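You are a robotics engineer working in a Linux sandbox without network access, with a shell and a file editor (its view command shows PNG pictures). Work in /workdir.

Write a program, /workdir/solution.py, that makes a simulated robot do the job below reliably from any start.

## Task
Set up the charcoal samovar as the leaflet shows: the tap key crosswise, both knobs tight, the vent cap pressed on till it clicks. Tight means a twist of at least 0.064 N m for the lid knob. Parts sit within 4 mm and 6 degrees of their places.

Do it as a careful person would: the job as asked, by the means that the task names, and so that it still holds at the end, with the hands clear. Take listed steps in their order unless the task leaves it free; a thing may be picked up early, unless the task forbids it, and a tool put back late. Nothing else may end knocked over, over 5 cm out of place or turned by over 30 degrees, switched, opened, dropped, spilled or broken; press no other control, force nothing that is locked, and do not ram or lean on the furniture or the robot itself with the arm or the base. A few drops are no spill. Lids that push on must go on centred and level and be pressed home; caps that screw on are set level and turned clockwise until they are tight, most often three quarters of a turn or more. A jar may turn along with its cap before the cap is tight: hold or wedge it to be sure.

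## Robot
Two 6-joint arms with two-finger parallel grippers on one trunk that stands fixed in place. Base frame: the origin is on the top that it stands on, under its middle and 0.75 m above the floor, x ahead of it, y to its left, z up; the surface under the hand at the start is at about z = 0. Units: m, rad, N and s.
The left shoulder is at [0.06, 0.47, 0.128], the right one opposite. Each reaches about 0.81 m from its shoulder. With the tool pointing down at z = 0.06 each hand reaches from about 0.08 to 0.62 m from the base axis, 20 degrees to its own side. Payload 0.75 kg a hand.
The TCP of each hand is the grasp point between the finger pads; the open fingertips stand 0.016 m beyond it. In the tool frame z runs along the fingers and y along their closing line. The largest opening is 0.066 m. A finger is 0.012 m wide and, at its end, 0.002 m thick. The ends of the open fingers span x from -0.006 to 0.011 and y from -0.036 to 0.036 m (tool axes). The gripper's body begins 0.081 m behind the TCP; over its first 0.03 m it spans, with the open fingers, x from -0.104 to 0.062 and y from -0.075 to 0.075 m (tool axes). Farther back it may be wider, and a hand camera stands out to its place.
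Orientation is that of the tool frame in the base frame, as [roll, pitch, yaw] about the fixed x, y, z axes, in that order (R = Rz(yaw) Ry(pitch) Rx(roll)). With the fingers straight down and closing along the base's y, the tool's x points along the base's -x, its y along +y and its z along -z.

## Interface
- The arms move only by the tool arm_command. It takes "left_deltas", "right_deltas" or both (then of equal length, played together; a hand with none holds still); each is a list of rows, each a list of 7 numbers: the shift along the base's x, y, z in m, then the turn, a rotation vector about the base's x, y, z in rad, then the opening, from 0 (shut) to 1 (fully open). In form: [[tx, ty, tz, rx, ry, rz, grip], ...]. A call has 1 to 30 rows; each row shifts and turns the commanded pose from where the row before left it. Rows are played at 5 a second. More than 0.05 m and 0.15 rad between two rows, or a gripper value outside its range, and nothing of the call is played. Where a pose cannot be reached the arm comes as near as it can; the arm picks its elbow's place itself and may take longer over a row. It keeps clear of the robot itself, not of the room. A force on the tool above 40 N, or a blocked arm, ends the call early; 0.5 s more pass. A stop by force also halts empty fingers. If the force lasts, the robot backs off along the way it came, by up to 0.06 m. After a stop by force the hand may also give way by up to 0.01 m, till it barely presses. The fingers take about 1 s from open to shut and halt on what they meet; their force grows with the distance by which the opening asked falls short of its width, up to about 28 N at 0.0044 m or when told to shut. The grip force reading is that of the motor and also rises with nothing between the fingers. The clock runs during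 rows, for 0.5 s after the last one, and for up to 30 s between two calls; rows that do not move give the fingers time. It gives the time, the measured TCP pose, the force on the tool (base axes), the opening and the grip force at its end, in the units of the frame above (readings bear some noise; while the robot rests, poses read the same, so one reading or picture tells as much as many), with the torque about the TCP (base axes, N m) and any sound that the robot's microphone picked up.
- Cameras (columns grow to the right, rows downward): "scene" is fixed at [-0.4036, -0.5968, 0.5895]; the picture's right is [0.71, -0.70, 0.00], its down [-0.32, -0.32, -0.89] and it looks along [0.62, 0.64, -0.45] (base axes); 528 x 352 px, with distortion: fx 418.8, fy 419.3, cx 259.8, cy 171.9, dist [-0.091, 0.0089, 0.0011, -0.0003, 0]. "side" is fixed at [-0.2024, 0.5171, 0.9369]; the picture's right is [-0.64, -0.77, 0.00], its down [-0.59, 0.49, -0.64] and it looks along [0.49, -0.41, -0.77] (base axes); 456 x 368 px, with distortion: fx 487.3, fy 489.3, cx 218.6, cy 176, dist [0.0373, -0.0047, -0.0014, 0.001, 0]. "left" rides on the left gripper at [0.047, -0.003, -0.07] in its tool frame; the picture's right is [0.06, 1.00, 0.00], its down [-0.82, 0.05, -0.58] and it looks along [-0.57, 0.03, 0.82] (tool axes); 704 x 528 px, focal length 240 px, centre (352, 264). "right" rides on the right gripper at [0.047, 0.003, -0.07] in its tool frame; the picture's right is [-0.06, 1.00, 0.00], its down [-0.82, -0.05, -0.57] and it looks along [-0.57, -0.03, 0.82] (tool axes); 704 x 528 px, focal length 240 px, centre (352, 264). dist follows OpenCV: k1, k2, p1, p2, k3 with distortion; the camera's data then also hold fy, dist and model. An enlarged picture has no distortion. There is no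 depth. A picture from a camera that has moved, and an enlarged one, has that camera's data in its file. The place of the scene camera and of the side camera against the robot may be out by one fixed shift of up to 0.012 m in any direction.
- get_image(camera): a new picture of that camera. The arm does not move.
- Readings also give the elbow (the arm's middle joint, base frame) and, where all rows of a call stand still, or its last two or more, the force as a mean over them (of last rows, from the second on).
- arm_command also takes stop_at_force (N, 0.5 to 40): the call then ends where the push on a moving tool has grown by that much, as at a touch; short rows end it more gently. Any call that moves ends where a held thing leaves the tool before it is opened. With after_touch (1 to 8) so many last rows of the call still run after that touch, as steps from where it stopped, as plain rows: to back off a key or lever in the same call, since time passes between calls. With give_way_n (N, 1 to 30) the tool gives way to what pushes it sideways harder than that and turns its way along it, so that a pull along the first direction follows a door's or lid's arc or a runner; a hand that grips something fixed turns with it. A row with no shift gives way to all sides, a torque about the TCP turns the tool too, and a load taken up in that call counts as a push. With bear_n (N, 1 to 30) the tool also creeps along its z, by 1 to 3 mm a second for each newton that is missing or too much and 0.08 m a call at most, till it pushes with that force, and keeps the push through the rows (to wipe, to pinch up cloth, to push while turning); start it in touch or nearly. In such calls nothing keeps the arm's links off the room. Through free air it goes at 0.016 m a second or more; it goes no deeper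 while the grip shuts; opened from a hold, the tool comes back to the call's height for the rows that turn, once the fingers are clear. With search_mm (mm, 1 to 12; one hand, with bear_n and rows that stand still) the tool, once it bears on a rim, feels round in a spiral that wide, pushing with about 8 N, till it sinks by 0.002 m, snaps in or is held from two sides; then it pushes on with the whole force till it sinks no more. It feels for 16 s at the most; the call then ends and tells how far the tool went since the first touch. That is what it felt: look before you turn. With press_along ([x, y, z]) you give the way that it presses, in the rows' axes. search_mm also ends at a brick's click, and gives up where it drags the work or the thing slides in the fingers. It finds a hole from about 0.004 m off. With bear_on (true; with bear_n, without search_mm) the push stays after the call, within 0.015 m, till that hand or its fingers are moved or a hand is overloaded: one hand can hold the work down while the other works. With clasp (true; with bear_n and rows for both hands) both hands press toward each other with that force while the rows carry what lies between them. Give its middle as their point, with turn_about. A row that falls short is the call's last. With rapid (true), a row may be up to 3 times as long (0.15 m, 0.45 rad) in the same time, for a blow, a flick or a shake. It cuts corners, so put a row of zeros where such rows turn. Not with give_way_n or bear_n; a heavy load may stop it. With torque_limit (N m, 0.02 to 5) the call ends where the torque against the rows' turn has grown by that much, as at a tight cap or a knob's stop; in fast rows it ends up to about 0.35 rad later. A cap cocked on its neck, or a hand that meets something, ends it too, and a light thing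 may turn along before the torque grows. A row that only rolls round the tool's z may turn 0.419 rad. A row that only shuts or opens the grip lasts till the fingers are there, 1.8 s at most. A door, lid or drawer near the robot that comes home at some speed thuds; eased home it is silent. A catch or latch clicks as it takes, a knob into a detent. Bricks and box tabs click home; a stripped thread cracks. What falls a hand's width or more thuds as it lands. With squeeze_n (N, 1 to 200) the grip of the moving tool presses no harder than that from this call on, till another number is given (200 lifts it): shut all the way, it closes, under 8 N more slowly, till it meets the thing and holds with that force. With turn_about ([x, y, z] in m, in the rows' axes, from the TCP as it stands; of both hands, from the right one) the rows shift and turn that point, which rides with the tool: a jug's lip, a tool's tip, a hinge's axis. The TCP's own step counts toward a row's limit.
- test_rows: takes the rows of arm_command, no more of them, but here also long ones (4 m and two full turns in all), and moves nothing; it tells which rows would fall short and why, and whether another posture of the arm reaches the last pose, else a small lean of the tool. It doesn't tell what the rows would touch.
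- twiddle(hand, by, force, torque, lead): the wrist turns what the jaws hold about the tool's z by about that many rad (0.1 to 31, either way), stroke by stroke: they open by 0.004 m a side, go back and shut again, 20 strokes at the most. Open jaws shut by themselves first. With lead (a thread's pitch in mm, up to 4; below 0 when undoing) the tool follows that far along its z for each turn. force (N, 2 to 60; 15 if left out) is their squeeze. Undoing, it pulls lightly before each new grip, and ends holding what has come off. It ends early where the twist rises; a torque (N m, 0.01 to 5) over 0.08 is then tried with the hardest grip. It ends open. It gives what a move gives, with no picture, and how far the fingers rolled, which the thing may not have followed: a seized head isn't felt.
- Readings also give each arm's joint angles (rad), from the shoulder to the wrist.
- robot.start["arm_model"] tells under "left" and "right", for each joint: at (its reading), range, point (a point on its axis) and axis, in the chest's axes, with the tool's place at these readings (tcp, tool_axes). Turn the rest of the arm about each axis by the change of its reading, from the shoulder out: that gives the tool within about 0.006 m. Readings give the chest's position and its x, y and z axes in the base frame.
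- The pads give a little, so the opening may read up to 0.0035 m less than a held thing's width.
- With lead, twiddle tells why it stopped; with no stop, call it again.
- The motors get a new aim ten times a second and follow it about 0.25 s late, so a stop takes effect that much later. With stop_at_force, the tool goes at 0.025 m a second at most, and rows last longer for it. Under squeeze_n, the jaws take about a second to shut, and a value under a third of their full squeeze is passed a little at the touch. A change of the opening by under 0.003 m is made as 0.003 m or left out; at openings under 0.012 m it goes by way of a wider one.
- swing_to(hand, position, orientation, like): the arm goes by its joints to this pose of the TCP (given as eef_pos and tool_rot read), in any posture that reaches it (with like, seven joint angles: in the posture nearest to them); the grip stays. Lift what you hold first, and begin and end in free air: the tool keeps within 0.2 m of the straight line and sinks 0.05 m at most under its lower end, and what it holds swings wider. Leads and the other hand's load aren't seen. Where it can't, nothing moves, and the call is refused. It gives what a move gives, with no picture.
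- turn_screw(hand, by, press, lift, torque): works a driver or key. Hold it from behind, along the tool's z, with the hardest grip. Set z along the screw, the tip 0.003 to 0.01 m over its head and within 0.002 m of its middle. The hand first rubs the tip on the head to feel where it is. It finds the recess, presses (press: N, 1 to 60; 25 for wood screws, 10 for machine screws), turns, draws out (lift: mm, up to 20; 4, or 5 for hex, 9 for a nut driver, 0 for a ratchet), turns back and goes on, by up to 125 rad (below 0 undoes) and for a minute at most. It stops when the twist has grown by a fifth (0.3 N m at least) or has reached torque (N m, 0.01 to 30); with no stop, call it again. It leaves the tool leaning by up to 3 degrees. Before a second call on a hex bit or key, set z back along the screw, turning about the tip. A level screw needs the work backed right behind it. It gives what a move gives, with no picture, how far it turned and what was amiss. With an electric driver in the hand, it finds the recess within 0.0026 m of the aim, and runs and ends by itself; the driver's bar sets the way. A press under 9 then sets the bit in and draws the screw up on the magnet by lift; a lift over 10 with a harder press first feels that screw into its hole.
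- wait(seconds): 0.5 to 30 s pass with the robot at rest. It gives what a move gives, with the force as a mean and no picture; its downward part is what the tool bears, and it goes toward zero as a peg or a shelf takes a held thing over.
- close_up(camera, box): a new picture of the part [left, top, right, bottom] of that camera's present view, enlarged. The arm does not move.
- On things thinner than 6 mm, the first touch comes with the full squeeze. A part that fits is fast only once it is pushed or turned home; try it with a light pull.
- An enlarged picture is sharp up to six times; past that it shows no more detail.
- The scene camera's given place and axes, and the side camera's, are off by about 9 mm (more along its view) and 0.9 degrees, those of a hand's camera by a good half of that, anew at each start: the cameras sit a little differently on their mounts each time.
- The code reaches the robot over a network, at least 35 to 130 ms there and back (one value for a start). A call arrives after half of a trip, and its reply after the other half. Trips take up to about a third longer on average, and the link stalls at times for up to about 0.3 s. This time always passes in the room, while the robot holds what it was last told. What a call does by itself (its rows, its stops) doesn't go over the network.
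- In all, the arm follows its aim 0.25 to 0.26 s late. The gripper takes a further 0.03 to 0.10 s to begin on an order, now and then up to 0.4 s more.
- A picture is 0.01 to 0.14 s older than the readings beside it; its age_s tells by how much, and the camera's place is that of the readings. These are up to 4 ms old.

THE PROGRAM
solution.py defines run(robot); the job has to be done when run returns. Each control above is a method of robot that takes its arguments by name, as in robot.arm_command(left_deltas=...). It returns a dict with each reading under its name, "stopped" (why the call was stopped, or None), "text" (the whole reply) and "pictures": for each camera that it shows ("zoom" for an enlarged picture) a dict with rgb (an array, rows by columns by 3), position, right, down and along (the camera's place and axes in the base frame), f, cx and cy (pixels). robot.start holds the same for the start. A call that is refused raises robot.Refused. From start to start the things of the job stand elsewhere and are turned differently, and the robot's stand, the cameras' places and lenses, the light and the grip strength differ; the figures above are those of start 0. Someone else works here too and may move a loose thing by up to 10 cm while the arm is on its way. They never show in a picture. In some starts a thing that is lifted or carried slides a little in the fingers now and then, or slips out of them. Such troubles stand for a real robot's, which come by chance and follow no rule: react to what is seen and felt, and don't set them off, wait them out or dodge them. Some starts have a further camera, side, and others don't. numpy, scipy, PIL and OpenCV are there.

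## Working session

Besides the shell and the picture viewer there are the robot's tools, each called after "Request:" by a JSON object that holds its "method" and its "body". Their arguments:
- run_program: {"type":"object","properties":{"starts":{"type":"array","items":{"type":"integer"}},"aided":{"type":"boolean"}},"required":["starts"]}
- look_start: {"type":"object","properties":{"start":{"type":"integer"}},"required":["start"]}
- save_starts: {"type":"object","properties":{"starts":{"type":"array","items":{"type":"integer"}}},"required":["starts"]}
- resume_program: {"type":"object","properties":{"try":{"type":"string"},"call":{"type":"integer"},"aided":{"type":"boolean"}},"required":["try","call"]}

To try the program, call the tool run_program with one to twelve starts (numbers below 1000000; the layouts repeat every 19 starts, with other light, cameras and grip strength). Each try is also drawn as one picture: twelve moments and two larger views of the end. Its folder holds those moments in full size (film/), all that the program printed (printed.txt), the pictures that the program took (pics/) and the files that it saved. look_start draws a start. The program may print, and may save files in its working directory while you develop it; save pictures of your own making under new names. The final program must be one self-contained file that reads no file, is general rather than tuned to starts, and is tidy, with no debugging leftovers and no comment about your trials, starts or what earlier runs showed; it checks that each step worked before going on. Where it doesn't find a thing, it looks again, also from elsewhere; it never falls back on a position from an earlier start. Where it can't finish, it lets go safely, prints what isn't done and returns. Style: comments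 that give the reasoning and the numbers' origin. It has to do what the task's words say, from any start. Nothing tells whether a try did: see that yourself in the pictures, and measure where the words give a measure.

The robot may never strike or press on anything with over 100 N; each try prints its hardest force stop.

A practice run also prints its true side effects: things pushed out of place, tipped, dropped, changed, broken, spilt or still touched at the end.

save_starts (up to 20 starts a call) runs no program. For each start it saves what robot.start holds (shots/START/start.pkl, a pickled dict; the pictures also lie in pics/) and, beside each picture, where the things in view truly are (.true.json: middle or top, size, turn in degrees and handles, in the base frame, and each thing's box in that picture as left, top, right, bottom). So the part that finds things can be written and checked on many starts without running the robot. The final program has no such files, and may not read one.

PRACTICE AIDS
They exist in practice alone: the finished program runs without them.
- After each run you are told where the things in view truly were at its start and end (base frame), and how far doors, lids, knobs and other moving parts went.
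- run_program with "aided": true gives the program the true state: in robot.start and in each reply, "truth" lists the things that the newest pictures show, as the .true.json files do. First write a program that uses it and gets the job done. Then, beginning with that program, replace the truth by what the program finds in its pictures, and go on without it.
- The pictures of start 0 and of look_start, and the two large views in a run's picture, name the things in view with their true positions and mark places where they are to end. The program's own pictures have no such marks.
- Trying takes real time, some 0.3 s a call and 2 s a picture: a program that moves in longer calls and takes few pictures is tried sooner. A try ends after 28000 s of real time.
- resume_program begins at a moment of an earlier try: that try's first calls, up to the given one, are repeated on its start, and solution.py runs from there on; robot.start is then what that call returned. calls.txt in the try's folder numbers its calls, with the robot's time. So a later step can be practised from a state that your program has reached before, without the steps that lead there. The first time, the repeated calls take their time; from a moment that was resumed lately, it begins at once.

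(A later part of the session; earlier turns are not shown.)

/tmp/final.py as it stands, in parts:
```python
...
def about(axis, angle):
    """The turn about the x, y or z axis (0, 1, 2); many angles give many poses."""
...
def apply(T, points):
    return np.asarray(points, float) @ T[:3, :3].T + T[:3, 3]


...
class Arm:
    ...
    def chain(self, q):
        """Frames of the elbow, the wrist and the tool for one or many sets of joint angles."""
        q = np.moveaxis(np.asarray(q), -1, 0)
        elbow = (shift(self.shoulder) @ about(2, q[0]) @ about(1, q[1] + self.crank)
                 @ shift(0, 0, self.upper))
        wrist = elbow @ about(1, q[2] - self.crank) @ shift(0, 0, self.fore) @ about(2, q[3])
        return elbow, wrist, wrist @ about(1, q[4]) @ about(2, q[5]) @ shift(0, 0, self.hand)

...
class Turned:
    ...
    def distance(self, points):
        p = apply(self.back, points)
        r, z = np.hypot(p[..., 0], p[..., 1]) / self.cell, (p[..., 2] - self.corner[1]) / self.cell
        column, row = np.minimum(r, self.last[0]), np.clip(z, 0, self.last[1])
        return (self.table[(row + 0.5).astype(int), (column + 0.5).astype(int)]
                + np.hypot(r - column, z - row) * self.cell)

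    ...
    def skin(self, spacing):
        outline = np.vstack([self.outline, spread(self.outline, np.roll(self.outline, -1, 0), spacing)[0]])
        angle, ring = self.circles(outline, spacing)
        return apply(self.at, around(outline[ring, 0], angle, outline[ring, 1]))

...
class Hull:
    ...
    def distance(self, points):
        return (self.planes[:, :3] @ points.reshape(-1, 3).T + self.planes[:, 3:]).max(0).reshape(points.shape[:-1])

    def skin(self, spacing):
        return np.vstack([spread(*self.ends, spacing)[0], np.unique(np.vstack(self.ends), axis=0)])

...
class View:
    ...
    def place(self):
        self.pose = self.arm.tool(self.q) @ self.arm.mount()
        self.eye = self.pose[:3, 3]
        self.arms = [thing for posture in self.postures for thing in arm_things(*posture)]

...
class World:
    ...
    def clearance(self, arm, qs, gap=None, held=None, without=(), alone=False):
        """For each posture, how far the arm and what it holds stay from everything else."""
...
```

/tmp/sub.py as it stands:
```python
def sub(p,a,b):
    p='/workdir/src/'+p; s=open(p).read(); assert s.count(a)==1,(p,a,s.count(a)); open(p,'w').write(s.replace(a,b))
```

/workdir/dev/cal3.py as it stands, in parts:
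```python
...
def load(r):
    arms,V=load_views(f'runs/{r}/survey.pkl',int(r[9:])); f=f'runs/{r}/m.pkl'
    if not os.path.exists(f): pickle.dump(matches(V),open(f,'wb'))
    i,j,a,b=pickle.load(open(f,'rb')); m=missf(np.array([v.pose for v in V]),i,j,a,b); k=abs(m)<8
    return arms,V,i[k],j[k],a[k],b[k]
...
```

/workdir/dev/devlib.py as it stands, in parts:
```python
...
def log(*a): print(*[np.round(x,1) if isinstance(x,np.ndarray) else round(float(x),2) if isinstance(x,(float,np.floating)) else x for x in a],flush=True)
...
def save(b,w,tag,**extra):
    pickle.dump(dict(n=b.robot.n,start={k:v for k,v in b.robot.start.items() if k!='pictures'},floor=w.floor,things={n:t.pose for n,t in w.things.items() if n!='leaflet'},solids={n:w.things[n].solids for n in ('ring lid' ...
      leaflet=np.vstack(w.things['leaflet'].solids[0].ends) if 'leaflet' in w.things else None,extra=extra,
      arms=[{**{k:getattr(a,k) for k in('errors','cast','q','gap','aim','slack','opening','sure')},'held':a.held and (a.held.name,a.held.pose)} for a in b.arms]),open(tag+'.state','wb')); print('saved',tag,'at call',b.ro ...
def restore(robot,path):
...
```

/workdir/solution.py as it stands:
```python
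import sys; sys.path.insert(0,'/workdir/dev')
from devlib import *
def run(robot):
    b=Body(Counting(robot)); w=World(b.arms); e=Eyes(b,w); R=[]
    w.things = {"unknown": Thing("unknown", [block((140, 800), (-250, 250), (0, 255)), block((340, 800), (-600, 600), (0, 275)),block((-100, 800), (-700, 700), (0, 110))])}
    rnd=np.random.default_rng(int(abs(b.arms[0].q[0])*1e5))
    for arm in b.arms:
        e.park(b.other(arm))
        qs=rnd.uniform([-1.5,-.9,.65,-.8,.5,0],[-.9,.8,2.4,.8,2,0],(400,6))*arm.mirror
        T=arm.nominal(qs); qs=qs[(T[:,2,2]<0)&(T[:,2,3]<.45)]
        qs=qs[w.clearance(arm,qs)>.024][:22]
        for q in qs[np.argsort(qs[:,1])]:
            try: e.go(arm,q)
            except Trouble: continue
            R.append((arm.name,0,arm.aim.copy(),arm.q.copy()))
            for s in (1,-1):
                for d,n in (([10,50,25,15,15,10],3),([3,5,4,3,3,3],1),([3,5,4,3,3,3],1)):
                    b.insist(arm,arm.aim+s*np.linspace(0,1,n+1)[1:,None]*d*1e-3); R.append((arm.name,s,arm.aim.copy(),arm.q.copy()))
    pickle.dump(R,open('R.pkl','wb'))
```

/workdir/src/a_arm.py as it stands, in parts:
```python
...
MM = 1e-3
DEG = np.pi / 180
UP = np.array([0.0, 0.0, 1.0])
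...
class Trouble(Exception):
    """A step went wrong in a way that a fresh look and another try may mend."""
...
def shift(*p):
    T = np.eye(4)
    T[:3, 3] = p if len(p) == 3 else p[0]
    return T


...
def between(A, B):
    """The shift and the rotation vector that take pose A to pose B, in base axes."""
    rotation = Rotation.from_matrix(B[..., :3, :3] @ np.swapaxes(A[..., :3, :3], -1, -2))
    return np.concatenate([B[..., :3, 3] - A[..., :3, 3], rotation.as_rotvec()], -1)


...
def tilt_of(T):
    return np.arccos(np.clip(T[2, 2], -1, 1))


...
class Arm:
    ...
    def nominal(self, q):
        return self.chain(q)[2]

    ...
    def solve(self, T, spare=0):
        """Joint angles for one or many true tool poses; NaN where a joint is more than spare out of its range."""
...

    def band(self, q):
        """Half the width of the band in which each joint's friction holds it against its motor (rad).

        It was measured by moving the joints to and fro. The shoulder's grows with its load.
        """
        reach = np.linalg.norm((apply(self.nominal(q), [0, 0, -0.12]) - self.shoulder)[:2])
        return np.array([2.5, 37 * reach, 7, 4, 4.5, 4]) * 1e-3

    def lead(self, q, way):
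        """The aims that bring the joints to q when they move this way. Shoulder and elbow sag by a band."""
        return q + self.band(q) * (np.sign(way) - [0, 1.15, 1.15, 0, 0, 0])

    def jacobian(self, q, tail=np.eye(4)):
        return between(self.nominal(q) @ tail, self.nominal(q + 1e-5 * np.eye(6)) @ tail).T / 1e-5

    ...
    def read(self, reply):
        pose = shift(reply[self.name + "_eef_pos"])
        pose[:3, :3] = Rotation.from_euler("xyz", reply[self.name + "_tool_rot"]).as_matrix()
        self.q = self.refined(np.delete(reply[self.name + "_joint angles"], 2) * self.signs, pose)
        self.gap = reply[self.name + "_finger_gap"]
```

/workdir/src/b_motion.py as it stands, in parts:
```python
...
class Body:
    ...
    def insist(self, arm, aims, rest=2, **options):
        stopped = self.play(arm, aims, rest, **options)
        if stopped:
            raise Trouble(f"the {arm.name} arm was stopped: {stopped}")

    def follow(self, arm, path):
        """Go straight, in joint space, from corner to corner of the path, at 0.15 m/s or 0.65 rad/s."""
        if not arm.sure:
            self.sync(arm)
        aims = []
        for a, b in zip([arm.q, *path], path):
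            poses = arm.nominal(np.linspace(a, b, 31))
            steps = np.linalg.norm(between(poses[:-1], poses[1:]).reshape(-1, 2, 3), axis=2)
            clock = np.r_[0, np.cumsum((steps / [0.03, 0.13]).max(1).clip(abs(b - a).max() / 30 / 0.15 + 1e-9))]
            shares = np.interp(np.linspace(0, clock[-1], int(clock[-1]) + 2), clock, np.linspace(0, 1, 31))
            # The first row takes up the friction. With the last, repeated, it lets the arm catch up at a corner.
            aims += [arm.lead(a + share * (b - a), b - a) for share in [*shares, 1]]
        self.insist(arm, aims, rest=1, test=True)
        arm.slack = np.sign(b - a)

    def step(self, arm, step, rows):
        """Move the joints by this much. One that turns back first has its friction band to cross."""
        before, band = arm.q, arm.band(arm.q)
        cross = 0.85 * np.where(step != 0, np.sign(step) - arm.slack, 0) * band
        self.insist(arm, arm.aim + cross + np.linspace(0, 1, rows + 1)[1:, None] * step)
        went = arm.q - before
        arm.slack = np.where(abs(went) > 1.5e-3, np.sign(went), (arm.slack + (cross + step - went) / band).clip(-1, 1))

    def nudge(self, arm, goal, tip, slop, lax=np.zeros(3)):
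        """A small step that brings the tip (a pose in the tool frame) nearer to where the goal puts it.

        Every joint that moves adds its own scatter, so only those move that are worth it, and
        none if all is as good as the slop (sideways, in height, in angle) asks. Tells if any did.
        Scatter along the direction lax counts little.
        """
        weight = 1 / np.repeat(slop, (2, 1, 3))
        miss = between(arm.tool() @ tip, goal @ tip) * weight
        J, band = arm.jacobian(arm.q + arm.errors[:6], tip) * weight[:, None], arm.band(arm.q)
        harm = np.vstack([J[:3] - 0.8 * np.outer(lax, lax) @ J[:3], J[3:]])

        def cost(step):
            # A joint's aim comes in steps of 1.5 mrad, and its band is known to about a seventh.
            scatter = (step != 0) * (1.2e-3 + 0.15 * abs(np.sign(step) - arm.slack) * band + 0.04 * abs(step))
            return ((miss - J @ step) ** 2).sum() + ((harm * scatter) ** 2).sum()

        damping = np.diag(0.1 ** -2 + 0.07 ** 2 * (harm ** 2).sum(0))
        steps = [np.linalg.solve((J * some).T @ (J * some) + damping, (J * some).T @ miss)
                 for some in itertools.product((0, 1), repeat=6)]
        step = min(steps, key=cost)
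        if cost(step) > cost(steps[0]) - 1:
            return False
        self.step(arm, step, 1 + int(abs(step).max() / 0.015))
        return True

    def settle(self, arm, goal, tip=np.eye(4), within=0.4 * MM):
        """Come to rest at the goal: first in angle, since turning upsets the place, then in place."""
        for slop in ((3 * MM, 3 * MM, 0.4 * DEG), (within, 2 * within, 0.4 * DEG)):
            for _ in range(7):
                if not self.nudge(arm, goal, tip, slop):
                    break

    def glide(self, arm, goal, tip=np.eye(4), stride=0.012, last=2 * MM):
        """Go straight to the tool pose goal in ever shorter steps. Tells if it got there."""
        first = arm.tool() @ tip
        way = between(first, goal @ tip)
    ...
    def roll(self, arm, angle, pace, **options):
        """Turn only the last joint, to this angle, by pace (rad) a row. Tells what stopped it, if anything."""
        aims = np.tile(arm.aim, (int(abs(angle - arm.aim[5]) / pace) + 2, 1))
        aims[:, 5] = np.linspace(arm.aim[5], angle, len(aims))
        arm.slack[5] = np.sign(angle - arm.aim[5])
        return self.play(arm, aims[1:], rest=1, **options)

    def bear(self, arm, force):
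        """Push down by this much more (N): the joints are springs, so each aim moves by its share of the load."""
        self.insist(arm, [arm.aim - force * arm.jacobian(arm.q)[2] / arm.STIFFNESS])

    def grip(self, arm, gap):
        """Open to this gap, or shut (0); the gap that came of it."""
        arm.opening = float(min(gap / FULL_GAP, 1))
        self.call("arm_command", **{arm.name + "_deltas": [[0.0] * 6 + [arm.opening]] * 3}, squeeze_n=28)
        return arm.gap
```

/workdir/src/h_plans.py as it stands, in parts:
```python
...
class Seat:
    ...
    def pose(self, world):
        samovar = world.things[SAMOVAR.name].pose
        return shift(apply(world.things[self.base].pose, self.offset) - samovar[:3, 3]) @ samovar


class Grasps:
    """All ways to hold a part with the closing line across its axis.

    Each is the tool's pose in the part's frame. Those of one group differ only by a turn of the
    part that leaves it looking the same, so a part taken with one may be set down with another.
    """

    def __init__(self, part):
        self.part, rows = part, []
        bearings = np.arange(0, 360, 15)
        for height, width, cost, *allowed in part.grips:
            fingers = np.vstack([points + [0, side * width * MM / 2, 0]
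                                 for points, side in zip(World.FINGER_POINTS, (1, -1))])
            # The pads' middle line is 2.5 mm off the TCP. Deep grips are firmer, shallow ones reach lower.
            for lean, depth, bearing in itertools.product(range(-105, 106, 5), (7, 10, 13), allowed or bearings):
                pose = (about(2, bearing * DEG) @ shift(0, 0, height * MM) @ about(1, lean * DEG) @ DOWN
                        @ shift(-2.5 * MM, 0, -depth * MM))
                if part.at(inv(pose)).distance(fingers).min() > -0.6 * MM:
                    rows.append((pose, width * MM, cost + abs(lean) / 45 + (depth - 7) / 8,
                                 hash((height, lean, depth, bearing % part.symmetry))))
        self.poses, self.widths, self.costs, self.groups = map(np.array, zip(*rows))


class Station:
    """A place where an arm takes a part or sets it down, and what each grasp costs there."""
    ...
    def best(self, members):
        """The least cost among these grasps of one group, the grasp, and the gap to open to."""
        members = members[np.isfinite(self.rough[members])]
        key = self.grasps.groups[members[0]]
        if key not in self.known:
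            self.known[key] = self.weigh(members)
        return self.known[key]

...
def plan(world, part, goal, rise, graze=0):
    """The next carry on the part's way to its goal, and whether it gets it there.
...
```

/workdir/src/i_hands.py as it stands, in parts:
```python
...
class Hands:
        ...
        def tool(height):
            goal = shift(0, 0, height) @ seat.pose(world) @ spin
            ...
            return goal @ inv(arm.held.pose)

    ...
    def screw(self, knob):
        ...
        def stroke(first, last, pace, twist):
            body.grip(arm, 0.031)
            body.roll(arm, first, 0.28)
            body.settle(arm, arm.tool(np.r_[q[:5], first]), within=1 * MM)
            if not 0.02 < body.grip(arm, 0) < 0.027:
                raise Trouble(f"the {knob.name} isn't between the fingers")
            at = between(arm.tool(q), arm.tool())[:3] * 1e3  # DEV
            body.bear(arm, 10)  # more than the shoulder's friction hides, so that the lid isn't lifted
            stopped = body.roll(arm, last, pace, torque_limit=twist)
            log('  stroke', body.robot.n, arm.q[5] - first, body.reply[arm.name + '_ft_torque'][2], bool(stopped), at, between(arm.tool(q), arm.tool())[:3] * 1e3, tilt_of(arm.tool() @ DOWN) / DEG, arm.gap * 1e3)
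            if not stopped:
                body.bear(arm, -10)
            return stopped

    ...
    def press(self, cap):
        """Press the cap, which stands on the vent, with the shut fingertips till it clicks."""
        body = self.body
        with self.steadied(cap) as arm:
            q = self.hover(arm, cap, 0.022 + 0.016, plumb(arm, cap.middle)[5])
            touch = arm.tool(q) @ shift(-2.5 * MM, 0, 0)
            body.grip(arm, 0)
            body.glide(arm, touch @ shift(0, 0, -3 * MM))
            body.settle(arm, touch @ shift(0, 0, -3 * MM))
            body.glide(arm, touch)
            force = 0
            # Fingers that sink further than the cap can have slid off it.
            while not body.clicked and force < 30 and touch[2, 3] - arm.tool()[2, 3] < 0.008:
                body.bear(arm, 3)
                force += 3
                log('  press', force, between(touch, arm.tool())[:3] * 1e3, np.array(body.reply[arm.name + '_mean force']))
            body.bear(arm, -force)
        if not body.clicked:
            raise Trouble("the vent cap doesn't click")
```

```bash
cd /workdir; cat > /tmp/t9.py <<'E'
import sys; sys.path.insert(0,'/workdir/dev')
from devlib import *
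from PIL import Image,ImageDraw
st=pickle.load(open('/workdir/shots/0/start.pkl','rb')); A={n:Arm(n,st) for n in('left','right')}
rows=[]
for s in (17,27,2):
    R=pickle.load(open(f'/workdir/runs/040_start{s}/R.pkl','rb'))
    for k in range(0,len(R),7):
        r=R[k:k+7]; a=A[r[0][0]]; E=np.array([x[2]-x[3] for x in r])*1e3; q=r[0][3]
        el,wr,t=a.chain(q); d=np.array([np.cos(q[0]),np.sin(q[0]),0]); rr=[(p-a.shoulder)@d for p in (el[:3,3],wr[:3,3],apply(t,[0,0,-.12]))]
        rows.append((s+.5*(a.name=='right'),rr,E[1:4],E[4:7],q))
S=np.array([r[0] for r in rows]); X=np.array([r[1] for r in rows]); P=np.array([r[2] for r in rows]); M=np.array([r[3] for r in rows]); Q=np.array([r[4] for r in rows])
print('mean e+',P.mean((0,1)),'sd',P.std((0,1)),'\nmean e-',M.mean((0,1)),'sd',M.std((0,1)))
for nm,Y in (('+',P),('-',M)):
  for c in (0,.5):
    y=(Y[:,:,1]+c*Y[:,:,2]).mean(1)
    for cols in ([2],[0,2],[0,1,2]):
        Z=np.c_[np.ones(len(X)),X[:,cols]]; w=np.linalg.lstsq(Z,y,rcond=None)[0]; res=y-Z@w; print(nm,c,cols,w,'sd %.1f'%res.std(),'within %.1f'%(Y[:,:,1]+c*Y[:,:,2]).std(1).mean(),np.array([res[S==u].mean() for u in np.unique(S)]))
  y=Y[:,:,2].mean(1); Z=np.c_[np.ones(len(X)),X[:,2]-X[:,0]]; w=np.linalg.lstsq(Z,y,rcond=None)[0]; print(' j3',nm,w,(y-Z@w).std())
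im=Image.new('RGB',(1200,600),'white'); d=ImageDraw.Draw(im)
for v in (20,0,-20,-40,-60): d.line([(0,150-6*v),(1200,150-6*v)],fill=(200,200,200))
for r in np.arange(0,.7,.1): d.line([(r*1800,0),(r*1800,600)],fill=(200,200,200))
for Y,c in ((P,'red'),(M,'blue')):
    for x,y in zip(X[:,2],(Y[:,:,1]+.5*Y[:,:,2]).mean(1)): d.ellipse([x*1800-3,150-6*y-3,x*1800+3,150-6*y+3],fill=c)
im.save('/workdir/v/a.png')
E
python3 /tmp/t9.py
```

```text
mean e+ [ 1.13  1.64 -2.92  1.9   2.72  0.15] sd [3.08 4.6  4.34 4.8  3.32 4.56] 
mean e- [ -2.02 -25.46 -14.2   -1.92  -4.55  -1.21] sd [ 3.29 10.57  4.17  5.34  3.14  4.6 ]
+ 0 [2] [ 10.56 -31.51] sd 2.4 within 1.3 [ 0.62  1.2  -1.74  0.39  0.99 -1.47]
+ 0 [0, 2] [  6.3  -14.32 -18.28] sd 2.4 within 1.3 [ 0.72  1.06 -1.65  0.27  0.99 -1.38]
+ 0 [0, 1, 2] [  9.07  -3.64 -16.86 -12.11] sd 2.4 within 1.3 [ 0.73  1.07 -1.68  0.29  0.99 -1.4 ]
+ 0.5 [2] [ 11.27 -39.21] sd 1.8 within 1.1 [ 0.57 -0.2  -1.62  0.64  1.09 -0.49]
+ 0.5 [0, 2] [  8.62  -8.94 -30.95] sd 1.7 within 1.1 [ 0.63 -0.29 -1.56  0.56  1.09 -0.43]
+ 0.5 [0, 1, 2] [  6.28 -17.98  14.28 -36.18] sd 1.7 within 1.1 [ 0.62 -0.3  -1.54  0.54  1.08 -0.41]
 j3 + [  5.35 -25.98] 3.889729165840018
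- 0 [2] [ -0.52 -88.17] sd 2.6 within 1.4 [-1.43  0.35  1.15  2.3  -0.34 -2.03]
- 0 [0, 2] [-12.83 -41.46 -49.87] sd 2.3 within 1.4 [-1.16 -0.06  1.39  1.94 -0.35 -1.76]
- 0 [0, 1, 2] [ -7.67 -21.49 -31.52 -38.33] sd 2.3 within 1.4 [-1.14 -0.05  1.35  1.98 -0.34 -1.81]
- 0.5 [2] [ -8.2  -86.15] sd 2.3 within 1.1 [-2.1  -1.14  0.39  3.45 -0.35 -0.26]
- 0.5 [0, 2] [-15.72 -25.35 -62.74] sd 2.2 within 1.1 [-1.93 -1.39  0.54  3.23 -0.36 -0.09]
- 0.5 [0, 1, 2] [ -9.42  -0.98 -38.45 -48.65] sd 2.1 within 1.1 [-1.91 -1.37  0.48  3.28 -0.34 -0.15]
 j3 - [ -6.1  -25.44] 3.666275111462891
```

View /workdir/v/a.png

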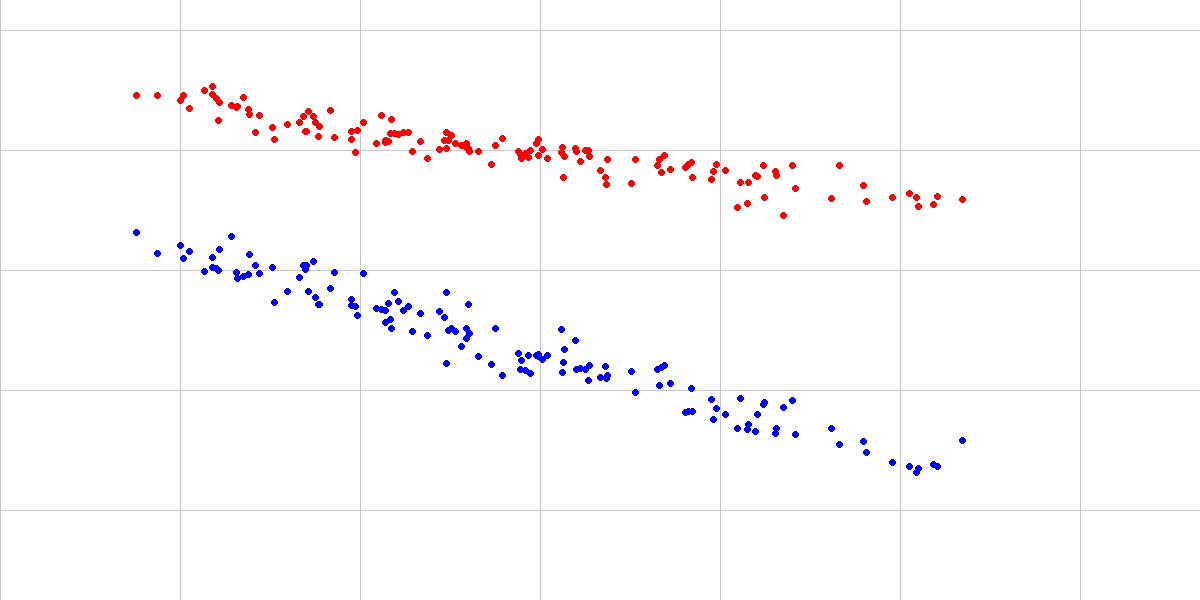

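```bash
cd /workdir; cp -r src /tmp/src_bak3; python3 - <<'E'
import sys; sys.path.insert(0,'/tmp')
from sub import sub
sub('a_arm.py','''    def band(self, q):
        """Half the width of the band in which each joint's friction holds it against its motor (rad).

        It was measured by moving the joints to and fro. The shoulder's grows with its load.
        """
        reach = np.linalg.norm((apply(self.nominal(q), [0, 0, -0.12]) - self.shoulder)[:2])
        return np.array([2.5, 37 * reach, 7, 4, 4.5, 4]) * 1e-3

    def lead(self, q, way):
        """The aims that bring the joints to q when they move this way. Shoulder and elbow sag by a band."""
        return q + self.band(q) * (np.sign(way) - [0, 1.15, 1.15, 0, 0, 0])
''','''    def overhang(self, q):
        """How far out from the shoulder the hand's weight hangs."""
        return np.linalg.norm((apply(self.nominal(q), [0, 0, -0.12]) - self.shoulder)[:2])

    def band(self, q):
        """Half the width of the band in which each joint's friction holds it against its motor (rad).

        Bands and sag were measured by moving the joints to and fro. The shoulder's grow with its load.
        """
        return np.array([2.5, 5.5 + 28 * self.overhang(q), 7, 4, 4.5, 4]) * 1e-3

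    def lead(self, q, slack):
        """The aims at which the joints stand at q with this slack."""
        return q + self.band(q) * slack - np.array([0, 60 * self.overhang(q) - 5, 8.5, 0, 0, 0]) * 1e-3

    def gauge(self):
        """Mend the shoulder's slack by how far it lags: its band is wide enough to show that to a third.

        As the elbow straightens, the robot's aims for it scatter, and the shoulder's by half as
        much the other way. That drops out of the sum.
        """
        lag = self.aim - self.lead(self.q, self.slack)
        wrong = (lag[1] + lag[2] / 2) / self.band(self.q)[1]
        self.slack[1] = np.clip(self.slack[1] + wrong - np.clip(wrong, -0.3, 0.3), -1, 1)
''')
sub('b_motion.py',"arm.lead(a + share * (b - a), b - a)","arm.lead(a + share * (b - a), np.sign(b - a))")
sub('b_motion.py','''        before, band = arm.q, arm.band(arm.q)
        cross''','''        arm.gauge()
        before, band = arm.q, arm.band(arm.q)
        cross''')
sub('b_motion.py','''        weight = 1 / np.repeat(slop, (2, 1, 3))
''','''        arm.gauge()
        weight = 1 / np.repeat(slop, (2, 1, 3))
''')
sub('b_motion.py','''        """Come to rest at the goal: first in angle, since turning upsets the place, then in place."""
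        for slop in ((3 * MM, 3 * MM, 0.4 * DEG), (within, 2 * within, 0.4 * DEG)):
            for _ in range(7):
                if not self.nudge(arm, goal, tip, slop):
                    break
''','''        """Come to rest at the goal: first in angle, since turning upsets the place, then in place.

        Where the arm is too unsteady for that, it asks less and less, so as to end on a good step.
        """
        for slop in np.array([(3 * MM, 3 * MM, 0.4 * DEG), (within, 2 * within, 0.4 * DEG)]):
            for tries in range(16):
                if not self.nudge(arm, goal, tip, slop * 1.2 ** max(0, tries - 3)):
                    break
''')
sub('i_hands.py','''            body.grip(arm, 0.031)
            body.roll(arm, first, 0.28)
            body.settle(arm, arm.tool(np.r_[q[:5], first]), within=1 * MM)
            if not 0.02 < body.grip(arm, 0) < 0.027:
                raise Trouble(f"the {knob.name} isn't between the fingers")
''','''            body.grip(arm, 0.031)
            body.roll(arm, first, 0.28)
            goal = arm.tool(np.r_[q[:5], first])
            if (abs(between(arm.tool(), goal)) > [1 * MM, 1 * MM, 2.5 * MM, 1 * DEG, 1 * DEG, 3 * DEG]).any():
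                body.settle(arm, goal, within=1 * MM)
            if not 0.02 < body.grip(arm, 0) < 0.027:
                raise Trouble(f"the {knob.name} isn't between the fingers")
''')
sub('i_hands.py','''            body.glide(arm, touch @ shift(0, 0, -3 * MM))
            body.settle(arm, touch @ shift(0, 0, -3 * MM))
            body.glide(arm, touch)
            force = 0
            # Fingers that sink further than the cap can have slid off it.
            while not body.clicked and force < 30 and touch[2, 3] - arm.tool()[2, 3] < 0.008:
                body.bear(arm, 3)
                force += 3
                log('  press', force, between(touch, arm.tool())[:3] * 1e3, np.array(body.reply[arm.name + '_mean force']))
            body.bear(arm, -force)
        if not body.clicked:
            raise Trouble("the vent cap doesn't click")
''','''            for _ in range(4):
                body.glide(arm, shift(3 * MM * UP) @ touch)
                body.settle(arm, shift(3 * MM * UP) @ touch)
                body.glide(arm, touch)
                self.push(arm, touch)
                if body.clicked:
                    return
        raise Trouble("the vent cap doesn't click")

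    def push(self, arm, touch):
        """Push down harder and harder till there is a click, and straight: a cap that is dragged sideways jams."""
        body, force = self.body, 0
        # Only the shoulder is to move. The other joints go to the middle of their bands, where they hold best.
        arm.gauge()
        slack = np.array([0.0, 1, 0, 0, 0, 0])
        body.insist(arm, [arm.aim + 0.85 * (slack - arm.slack) * arm.band(arm.q)])
        arm.slack = slack
        while not body.clicked and force < 27:
            off = between(touch, arm.tool())[:3]
            log('  press', force, off * 1e3, captruth(body))
            if np.hypot(*off[:2]) > 3 * MM or off[2] < -4 * MM:  # the fingers are sliding off
                break
            if np.hypot(*off[:2]) > 1 * MM:
                body.step(arm, np.r_[0, 0, 0, np.linalg.solve(arm.jacobian(arm.q)[:2, 3:5], -off[:2]), 0], 1)
            body.bear(arm, 3)
            force += 3
        log('  pressed', force, between(touch, arm.tool())[:3] * 1e3, captruth(body))
        body.bear(arm, -force)
''')
s=open('/workdir/dev/devlib.py').read()
s+='''
def captruth(b):
    if 'truth' not in b.reply: return ''
    T=b.robot.get_image(camera='scene')['truth']
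    return [(t['name'][-3:],[round(x*1e3) for x in t['centre']],t['tilt']) for t in T if t['name'] in('steam vent cap','charcoal samovar')]
'''
open('/workdir/dev/devlib.py','w').write(s)
E
cat > /tmp/t5.py <<'E'
import sys; sys.path.insert(0,'/workdir/dev')
from plantest import *
b,w,_=restore(None,'runs/038_start15/s5.state')
cap=w.things['second knob']; G=Grasps(cap); print(cap.pose[:3,3]*1e3,tilt_of(cap.pose)/DEG,TRUNK.distance(apply(cap.pose,cap.skin(.002))).min()*1e3,w.things['samovar'].pose[:3,3]*1e3,w.floor*1e3)
for arm in w.arms:
    st=Station(w,arm,G,cap.pose,.035); ok=np.flatnonzero(np.isfinite(st.rough)); 
    r=np.full(len(ok),-1.)
    for wd in np.unique(G.widths):
        m=G.widths[ok]==wd; r[m]=w.clearance(arm,st.qs[:3,ok[m]].reshape(-1,6),wd+.008,alone=True).reshape(3,-1).min(0)
    for j in np.argsort(-r)[:4]:
        i=ok[j];T=arm.tool(st.qs[0,i]); gap=G.widths[i]+.008
        F=apply(T,np.vstack([w.FINGER_POINTS[0]+[0,gap/2,0],w.FINGER_POINTS[1]-[0,gap/2,0]])); P=apply(T,w.PALM_POINTS)
        print(arm.name,round(r[j]*1e3,1),G.widths[i],'z',T[:3,2]*100,'y',T[:3,1]*100,'floor %.1f'%(F[:,2].min()*1e3),{t.name:(float(round(t.distance(F).min()*1e3,1)),round(t.distance(P).min()*1e3)) for t in [*w.things.values(),TRUNK] if min(t.distance(F).min(),t.distance(P).min())<.025})
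E
OMP_NUM_THREADS=1 timeout 400 python3 /tmp/t5.py
```

```text
[ 66. -21.   7.] 74.69298019491005 -5.374011537017762 [310.  21.   6.] -1.5500828404457003
left -12.5 0.025 z [-65.  12. -75.] y [-39.  80.  46.] floor -0.4 {'samovar': (59.8, -3), 'board': (12.9, 17), 'second knob': (4.1, 60), 'tap key': (60.0, 1), 'trunk': (-9.5, 32)}
left -12.5 0.025 z [-65.  12. -75.] y [ 39. -80. -46.] floor -0.4 {'samovar': (60.0, 14), 'board': (13.9, 24), 'second knob': (4.1, 60), 'tap key': (60.0, 16), 'trunk': (-9.5, 32)}
left -12.6 0.025 z [-59.  17. -79.] y [ 39. -80. -46.] floor -0.1 {'samovar': (60.0, 20), 'board': (17.4, 28), 'second knob': (4.2, 60), 'trunk': (-9.6, 29)}
left -12.9 0.025 z [-53.  22. -82.] y [ 39. -80. -46.] floor 0.2 {'board': (20.1, 33), 'second knob': (4.1, 60), 'trunk': (-9.9, 26)}
right -8.5 0.025 z [-11.  82. -57.] y [-10.  56.  82.] floor -3.8 {'board': (36.6, 19), 'second knob': (4.1, 60), 'trunk': (-5.4, 42)}
right -8.6 0.025 z [-20.  80. -57.] y [ 10. -56. -82.] floor -3.8 {'second knob': (4.1, 60), 'trunk': (-5.4, 44)}
right -8.8 0.025 z [-11.  82. -57.] y [ 10. -56. -82.] floor -3.8 {'second knob': (4.1, 60), 'trunk': (-5.4, 40)}
right -9.0 0.025 z [-20.  80. -57.] y [-10.  56.  82.] floor -3.8 {'board': (32.0, 11), 'second knob': (4.1, 60), 'trunk': (-5.4, 45)}
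```

```bash
cd /workdir; python3 - <<'E'
import sys; sys.path.insert(0,'/tmp')
from sub import sub
sub('h_plans.py','''    """All ways to hold a part with the closing line across its axis.
''','''    """All ways to hold a part: with the closing line across its axis or, to get a small one out of a corner, along it.
''')
sub('h_plans.py','''        bearings = np.arange(0, 360, 15)
        for height, width, cost, *allowed in part.grips:
''','''        bearings = np.arange(0, 360, 15)
        grips = [(np.eye(4), range(-105, 106, 5), *grip) for grip in part.grips]
        if part.radius < 0.025:
            grips.append((about(0, np.pi / 2), (0, 5, 10), part.centre[2] / MM, 2 * part.centre[2] / MM, 6))
        for across, leans, height, width, cost, *allowed in grips:
''')
sub('h_plans.py',"itertools.product(range(-105, 106, 5), (7, 10, 13), allowed or bearings)","itertools.product(leans, (7, 10, 13), allowed or bearings)")
sub('h_plans.py',"@ shift(0, 0, height * MM) @ about(1, lean * DEG) @ DOWN\n","@ shift(0, 0, height * MM) @ across @ about(1, lean * DEG) @ DOWN\n")
E
cat >> /tmp/t5.py <<'E'
t0=time.time(); S=w.things['samovar'].pose
for k in range(2):
    m,f=plan(w,w.things['second knob'],SEATS['second knob'].pose(w),.019); print(m.arm.name,f,m.cost,m.width,m.gaps,m.goal[:3,3]*1e3,tilt_of(m.goal)/DEG,time.time()-t0); w.things['second knob']=cap.at(m.goal)
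E
OMP_NUM_THREADS=1 timeout 400 python3 /tmp/t5.py; ls runs/038_start15/pics | grep png | tail -4
```

```text
[ 66. -21.   7.] 74.69298019491005 -5.374011537017762 [310.  21.   6.] -1.5500828404457003
left -5.1 0.032100000000000004 z [-43.  20. -88.] y [-80. -54.  26.] floor 0.6 {'samovar': (49.2, 12), 'board': (18.8, 50), 'second knob': (4.0, 60), 'trunk': (-2.1, 24)}
left -6.3 0.032100000000000004 z [-39.  12. -91.] y [-80. -54.  26.] floor 1.0 {'samovar': (50.0, 12), 'board': (19.5, 54), 'second knob': (4.1, 60), 'trunk': (-3.3, 17)}
left -6.4 0.032100000000000004 z [-43.  20. -88.] y [-80. -54.  26.] floor -2.0 {'samovar': (51.2, 12), 'board': (16.8, 47), 'second knob': (4.0, 60), 'trunk': (-3.4, 22)}
left -7.4 0.032100000000000004 z [-39.  12. -91.] y [-80. -54.  26.] floor -1.7 {'samovar': (52.0, 12), 'board': (19.0, 51), 'second knob': (4.1, 60), 'trunk': (-4.4, 15)}
right -4.6 0.032100000000000004 z [-56.  52. -64.] y [-80. -54.  26.] floor -0.7 {'board': (6.8, 12), 'second knob': (4.0, 60), 'trunk': (-1.6, 60)}
right -4.7 0.032100000000000004 z [-54.  46. -70.] y [-80. -54.  26.] floor -0.5 {'samovar': (56.3, 24), 'board': (9.8, 20), 'second knob': (4.0, 60), 'trunk': (-1.7, 53)}
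right -5.0 0.032100000000000004 z [-49.  34. -80.] y [-80. -54.  26.] floor -0.0 {'samovar': (52.2, 14), 'board': (14.5, 37), 'second knob': (4.0, 60), 'trunk': (-2.0, 38)}
right -5.0 0.032100000000000004 z [-52.  40. -75.] y [-80. -54.  26.] floor -0.3 {'samovar': (54.2, 18), 'board': (12.1, 29), 'second knob': (4.0, 60), 'trunk': (-2.0, 46)}
913_zoom.png
918_zoom.png
921_zoom.png
924_zoom.pngTraceback (most recent call last):
  File "/tmp/t5.py", line 16, in <module>
    m,f=plan(w,w.things['second knob'],SEATS['second knob'].pose(w),.019); print(m.arm.name,f,m.cost,m.width,m.gaps,m.goal[:3,3]*1e3,tilt_of(m.goal)/DEG,time.time()-t0); w.things['second knob']=cap.at(m.goal)
        ~~~~^^^^^^^^^^^^^^^^^^^^^^^^^^^^^^^^^^^^^^^^^^^^^^^^^^^^^^^^^^^^^
  File "/workdir/src/h_plans.py", line 168, in plan
    return plan(world, part, goal, rise, graze + 2.5 * MM)
  File "/workdir/src/h_plans.py", line 168, in plan
    return plan(world, part, goal, rise, graze + 2.5 * MM)
  File "/workdir/src/h_plans.py", line 169, in plan
    raise Trouble(f"no grasp takes the {part.name} to its place")
devlib.Trouble: no grasp takes the second knob to its place
```

```bash
cd /workdir; ls; wc -l src/*.py; cat build.py; cat /tmp/t5.py; ls runs | tail -20
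```

```text
build.py
dev
mont.py
pics
runs
shots
solution.py
src
start0
v
   215 src/a_arm.py
   160 src/b_motion.py
   193 src/c_shapes.py
    73 src/d_parts.py
   386 src/e_vision.py
   117 src/f_world.py
   229 src/g_eyes.py
   202 src/h_plans.py
   260 src/i_hands.py
   176 src/j_job.py
  2011 total
"""Concatenate src/*.py into one file without the development lines."""
import glob,re,sys,ast
out=[]
for f in sorted(glob.glob('/workdir/src/*.py')):
    for line in open(f).read().split('\n')[:-1]:
        if re.match(r'\s*(log|trace|keep|save)\(',line) or line.endswith('# DEV'): continue
        out.append(line.rstrip())
s='\n'.join(out)+'\n'
for a,b in (("Body(Counting(robot))","Body(robot)"),("def work(self, first=0):","def work(self):"),("in list(enumerate(self.steps))[first:]:","in enumerate(self.steps):")):
    assert s.count(a)==1,a
    s=s.replace(a,b)
ast.parse(s)
open(sys.argv[1] if len(sys.argv)>1 else '/workdir/solution.py','w').write(s)
print(len(s.split('\n')),'lines')
import sys; sys.path.insert(0,'/workdir/dev')
from plantest import *
b,w,_=restore(None,'runs/038_start15/s5.state')
cap=w.things['second knob']; G=Grasps(cap); print(cap.pose[:3,3]*1e3,tilt_of(cap.pose)/DEG,TRUNK.distance(apply(cap.pose,cap.skin(.002))).min()*1e3,w.things['samovar'].pose[:3,3]*1e3,w.floor*1e3)
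for arm in w.arms:
    st=Station(w,arm,G,cap.pose,.035); ok=np.flatnonzero(np.isfinite(st.rough)); 
    r=np.full(len(ok),-1.)
    for wd in np.unique(G.widths):
        m=G.widths[ok]==wd; r[m]=w.clearance(arm,st.qs[:3,ok[m]].reshape(-1,6),wd+.008,alone=True).reshape(3,-1).min(0)
    for j in np.argsort(-r)[:4]:
        i=ok[j];T=arm.tool(st.qs[0,i]); gap=G.widths[i]+.008
        F=apply(T,np.vstack([w.FINGER_POINTS[0]+[0,gap/2,0],w.FINGER_POINTS[1]-[0,gap/2,0]])); P=apply(T,w.PALM_POINTS)
        print(arm.name,round(r[j]*1e3,1),G.widths[i],'z',T[:3,2]*100,'y',T[:3,1]*100,'floor %.1f'%(F[:,2].min()*1e3),{t.name:(float(round(t.distance(F).min()*1e3,1)),round(t.distance(P).min()*1e3)) for t in [*w.things.values(),TRUNK] if min(t.distance(F).min(),t.distance(P).min())<.025})
t0=time.time(); S=w.things['samovar'].pose
for k in range(2):
    m,f=plan(w,w.things['second knob'],SEATS['second knob'].pose(w),.019); print(m.arm.name,f,m.cost,m.width,m.gaps,m.goal[:3,3]*1e3,tilt_of(m.goal)/DEG,time.time()-t0); w.things['second knob']=cap.at(m.goal)
031_start0
032_start0
033_start0
034_start0
035_start1
035_start4
036_start4
037_start1
038_start10
038_start15
038_start17
038_start2
038_start27
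038_start9
039_start17
039_start2
039_start27
040_start17
040_start2
040_start27
```

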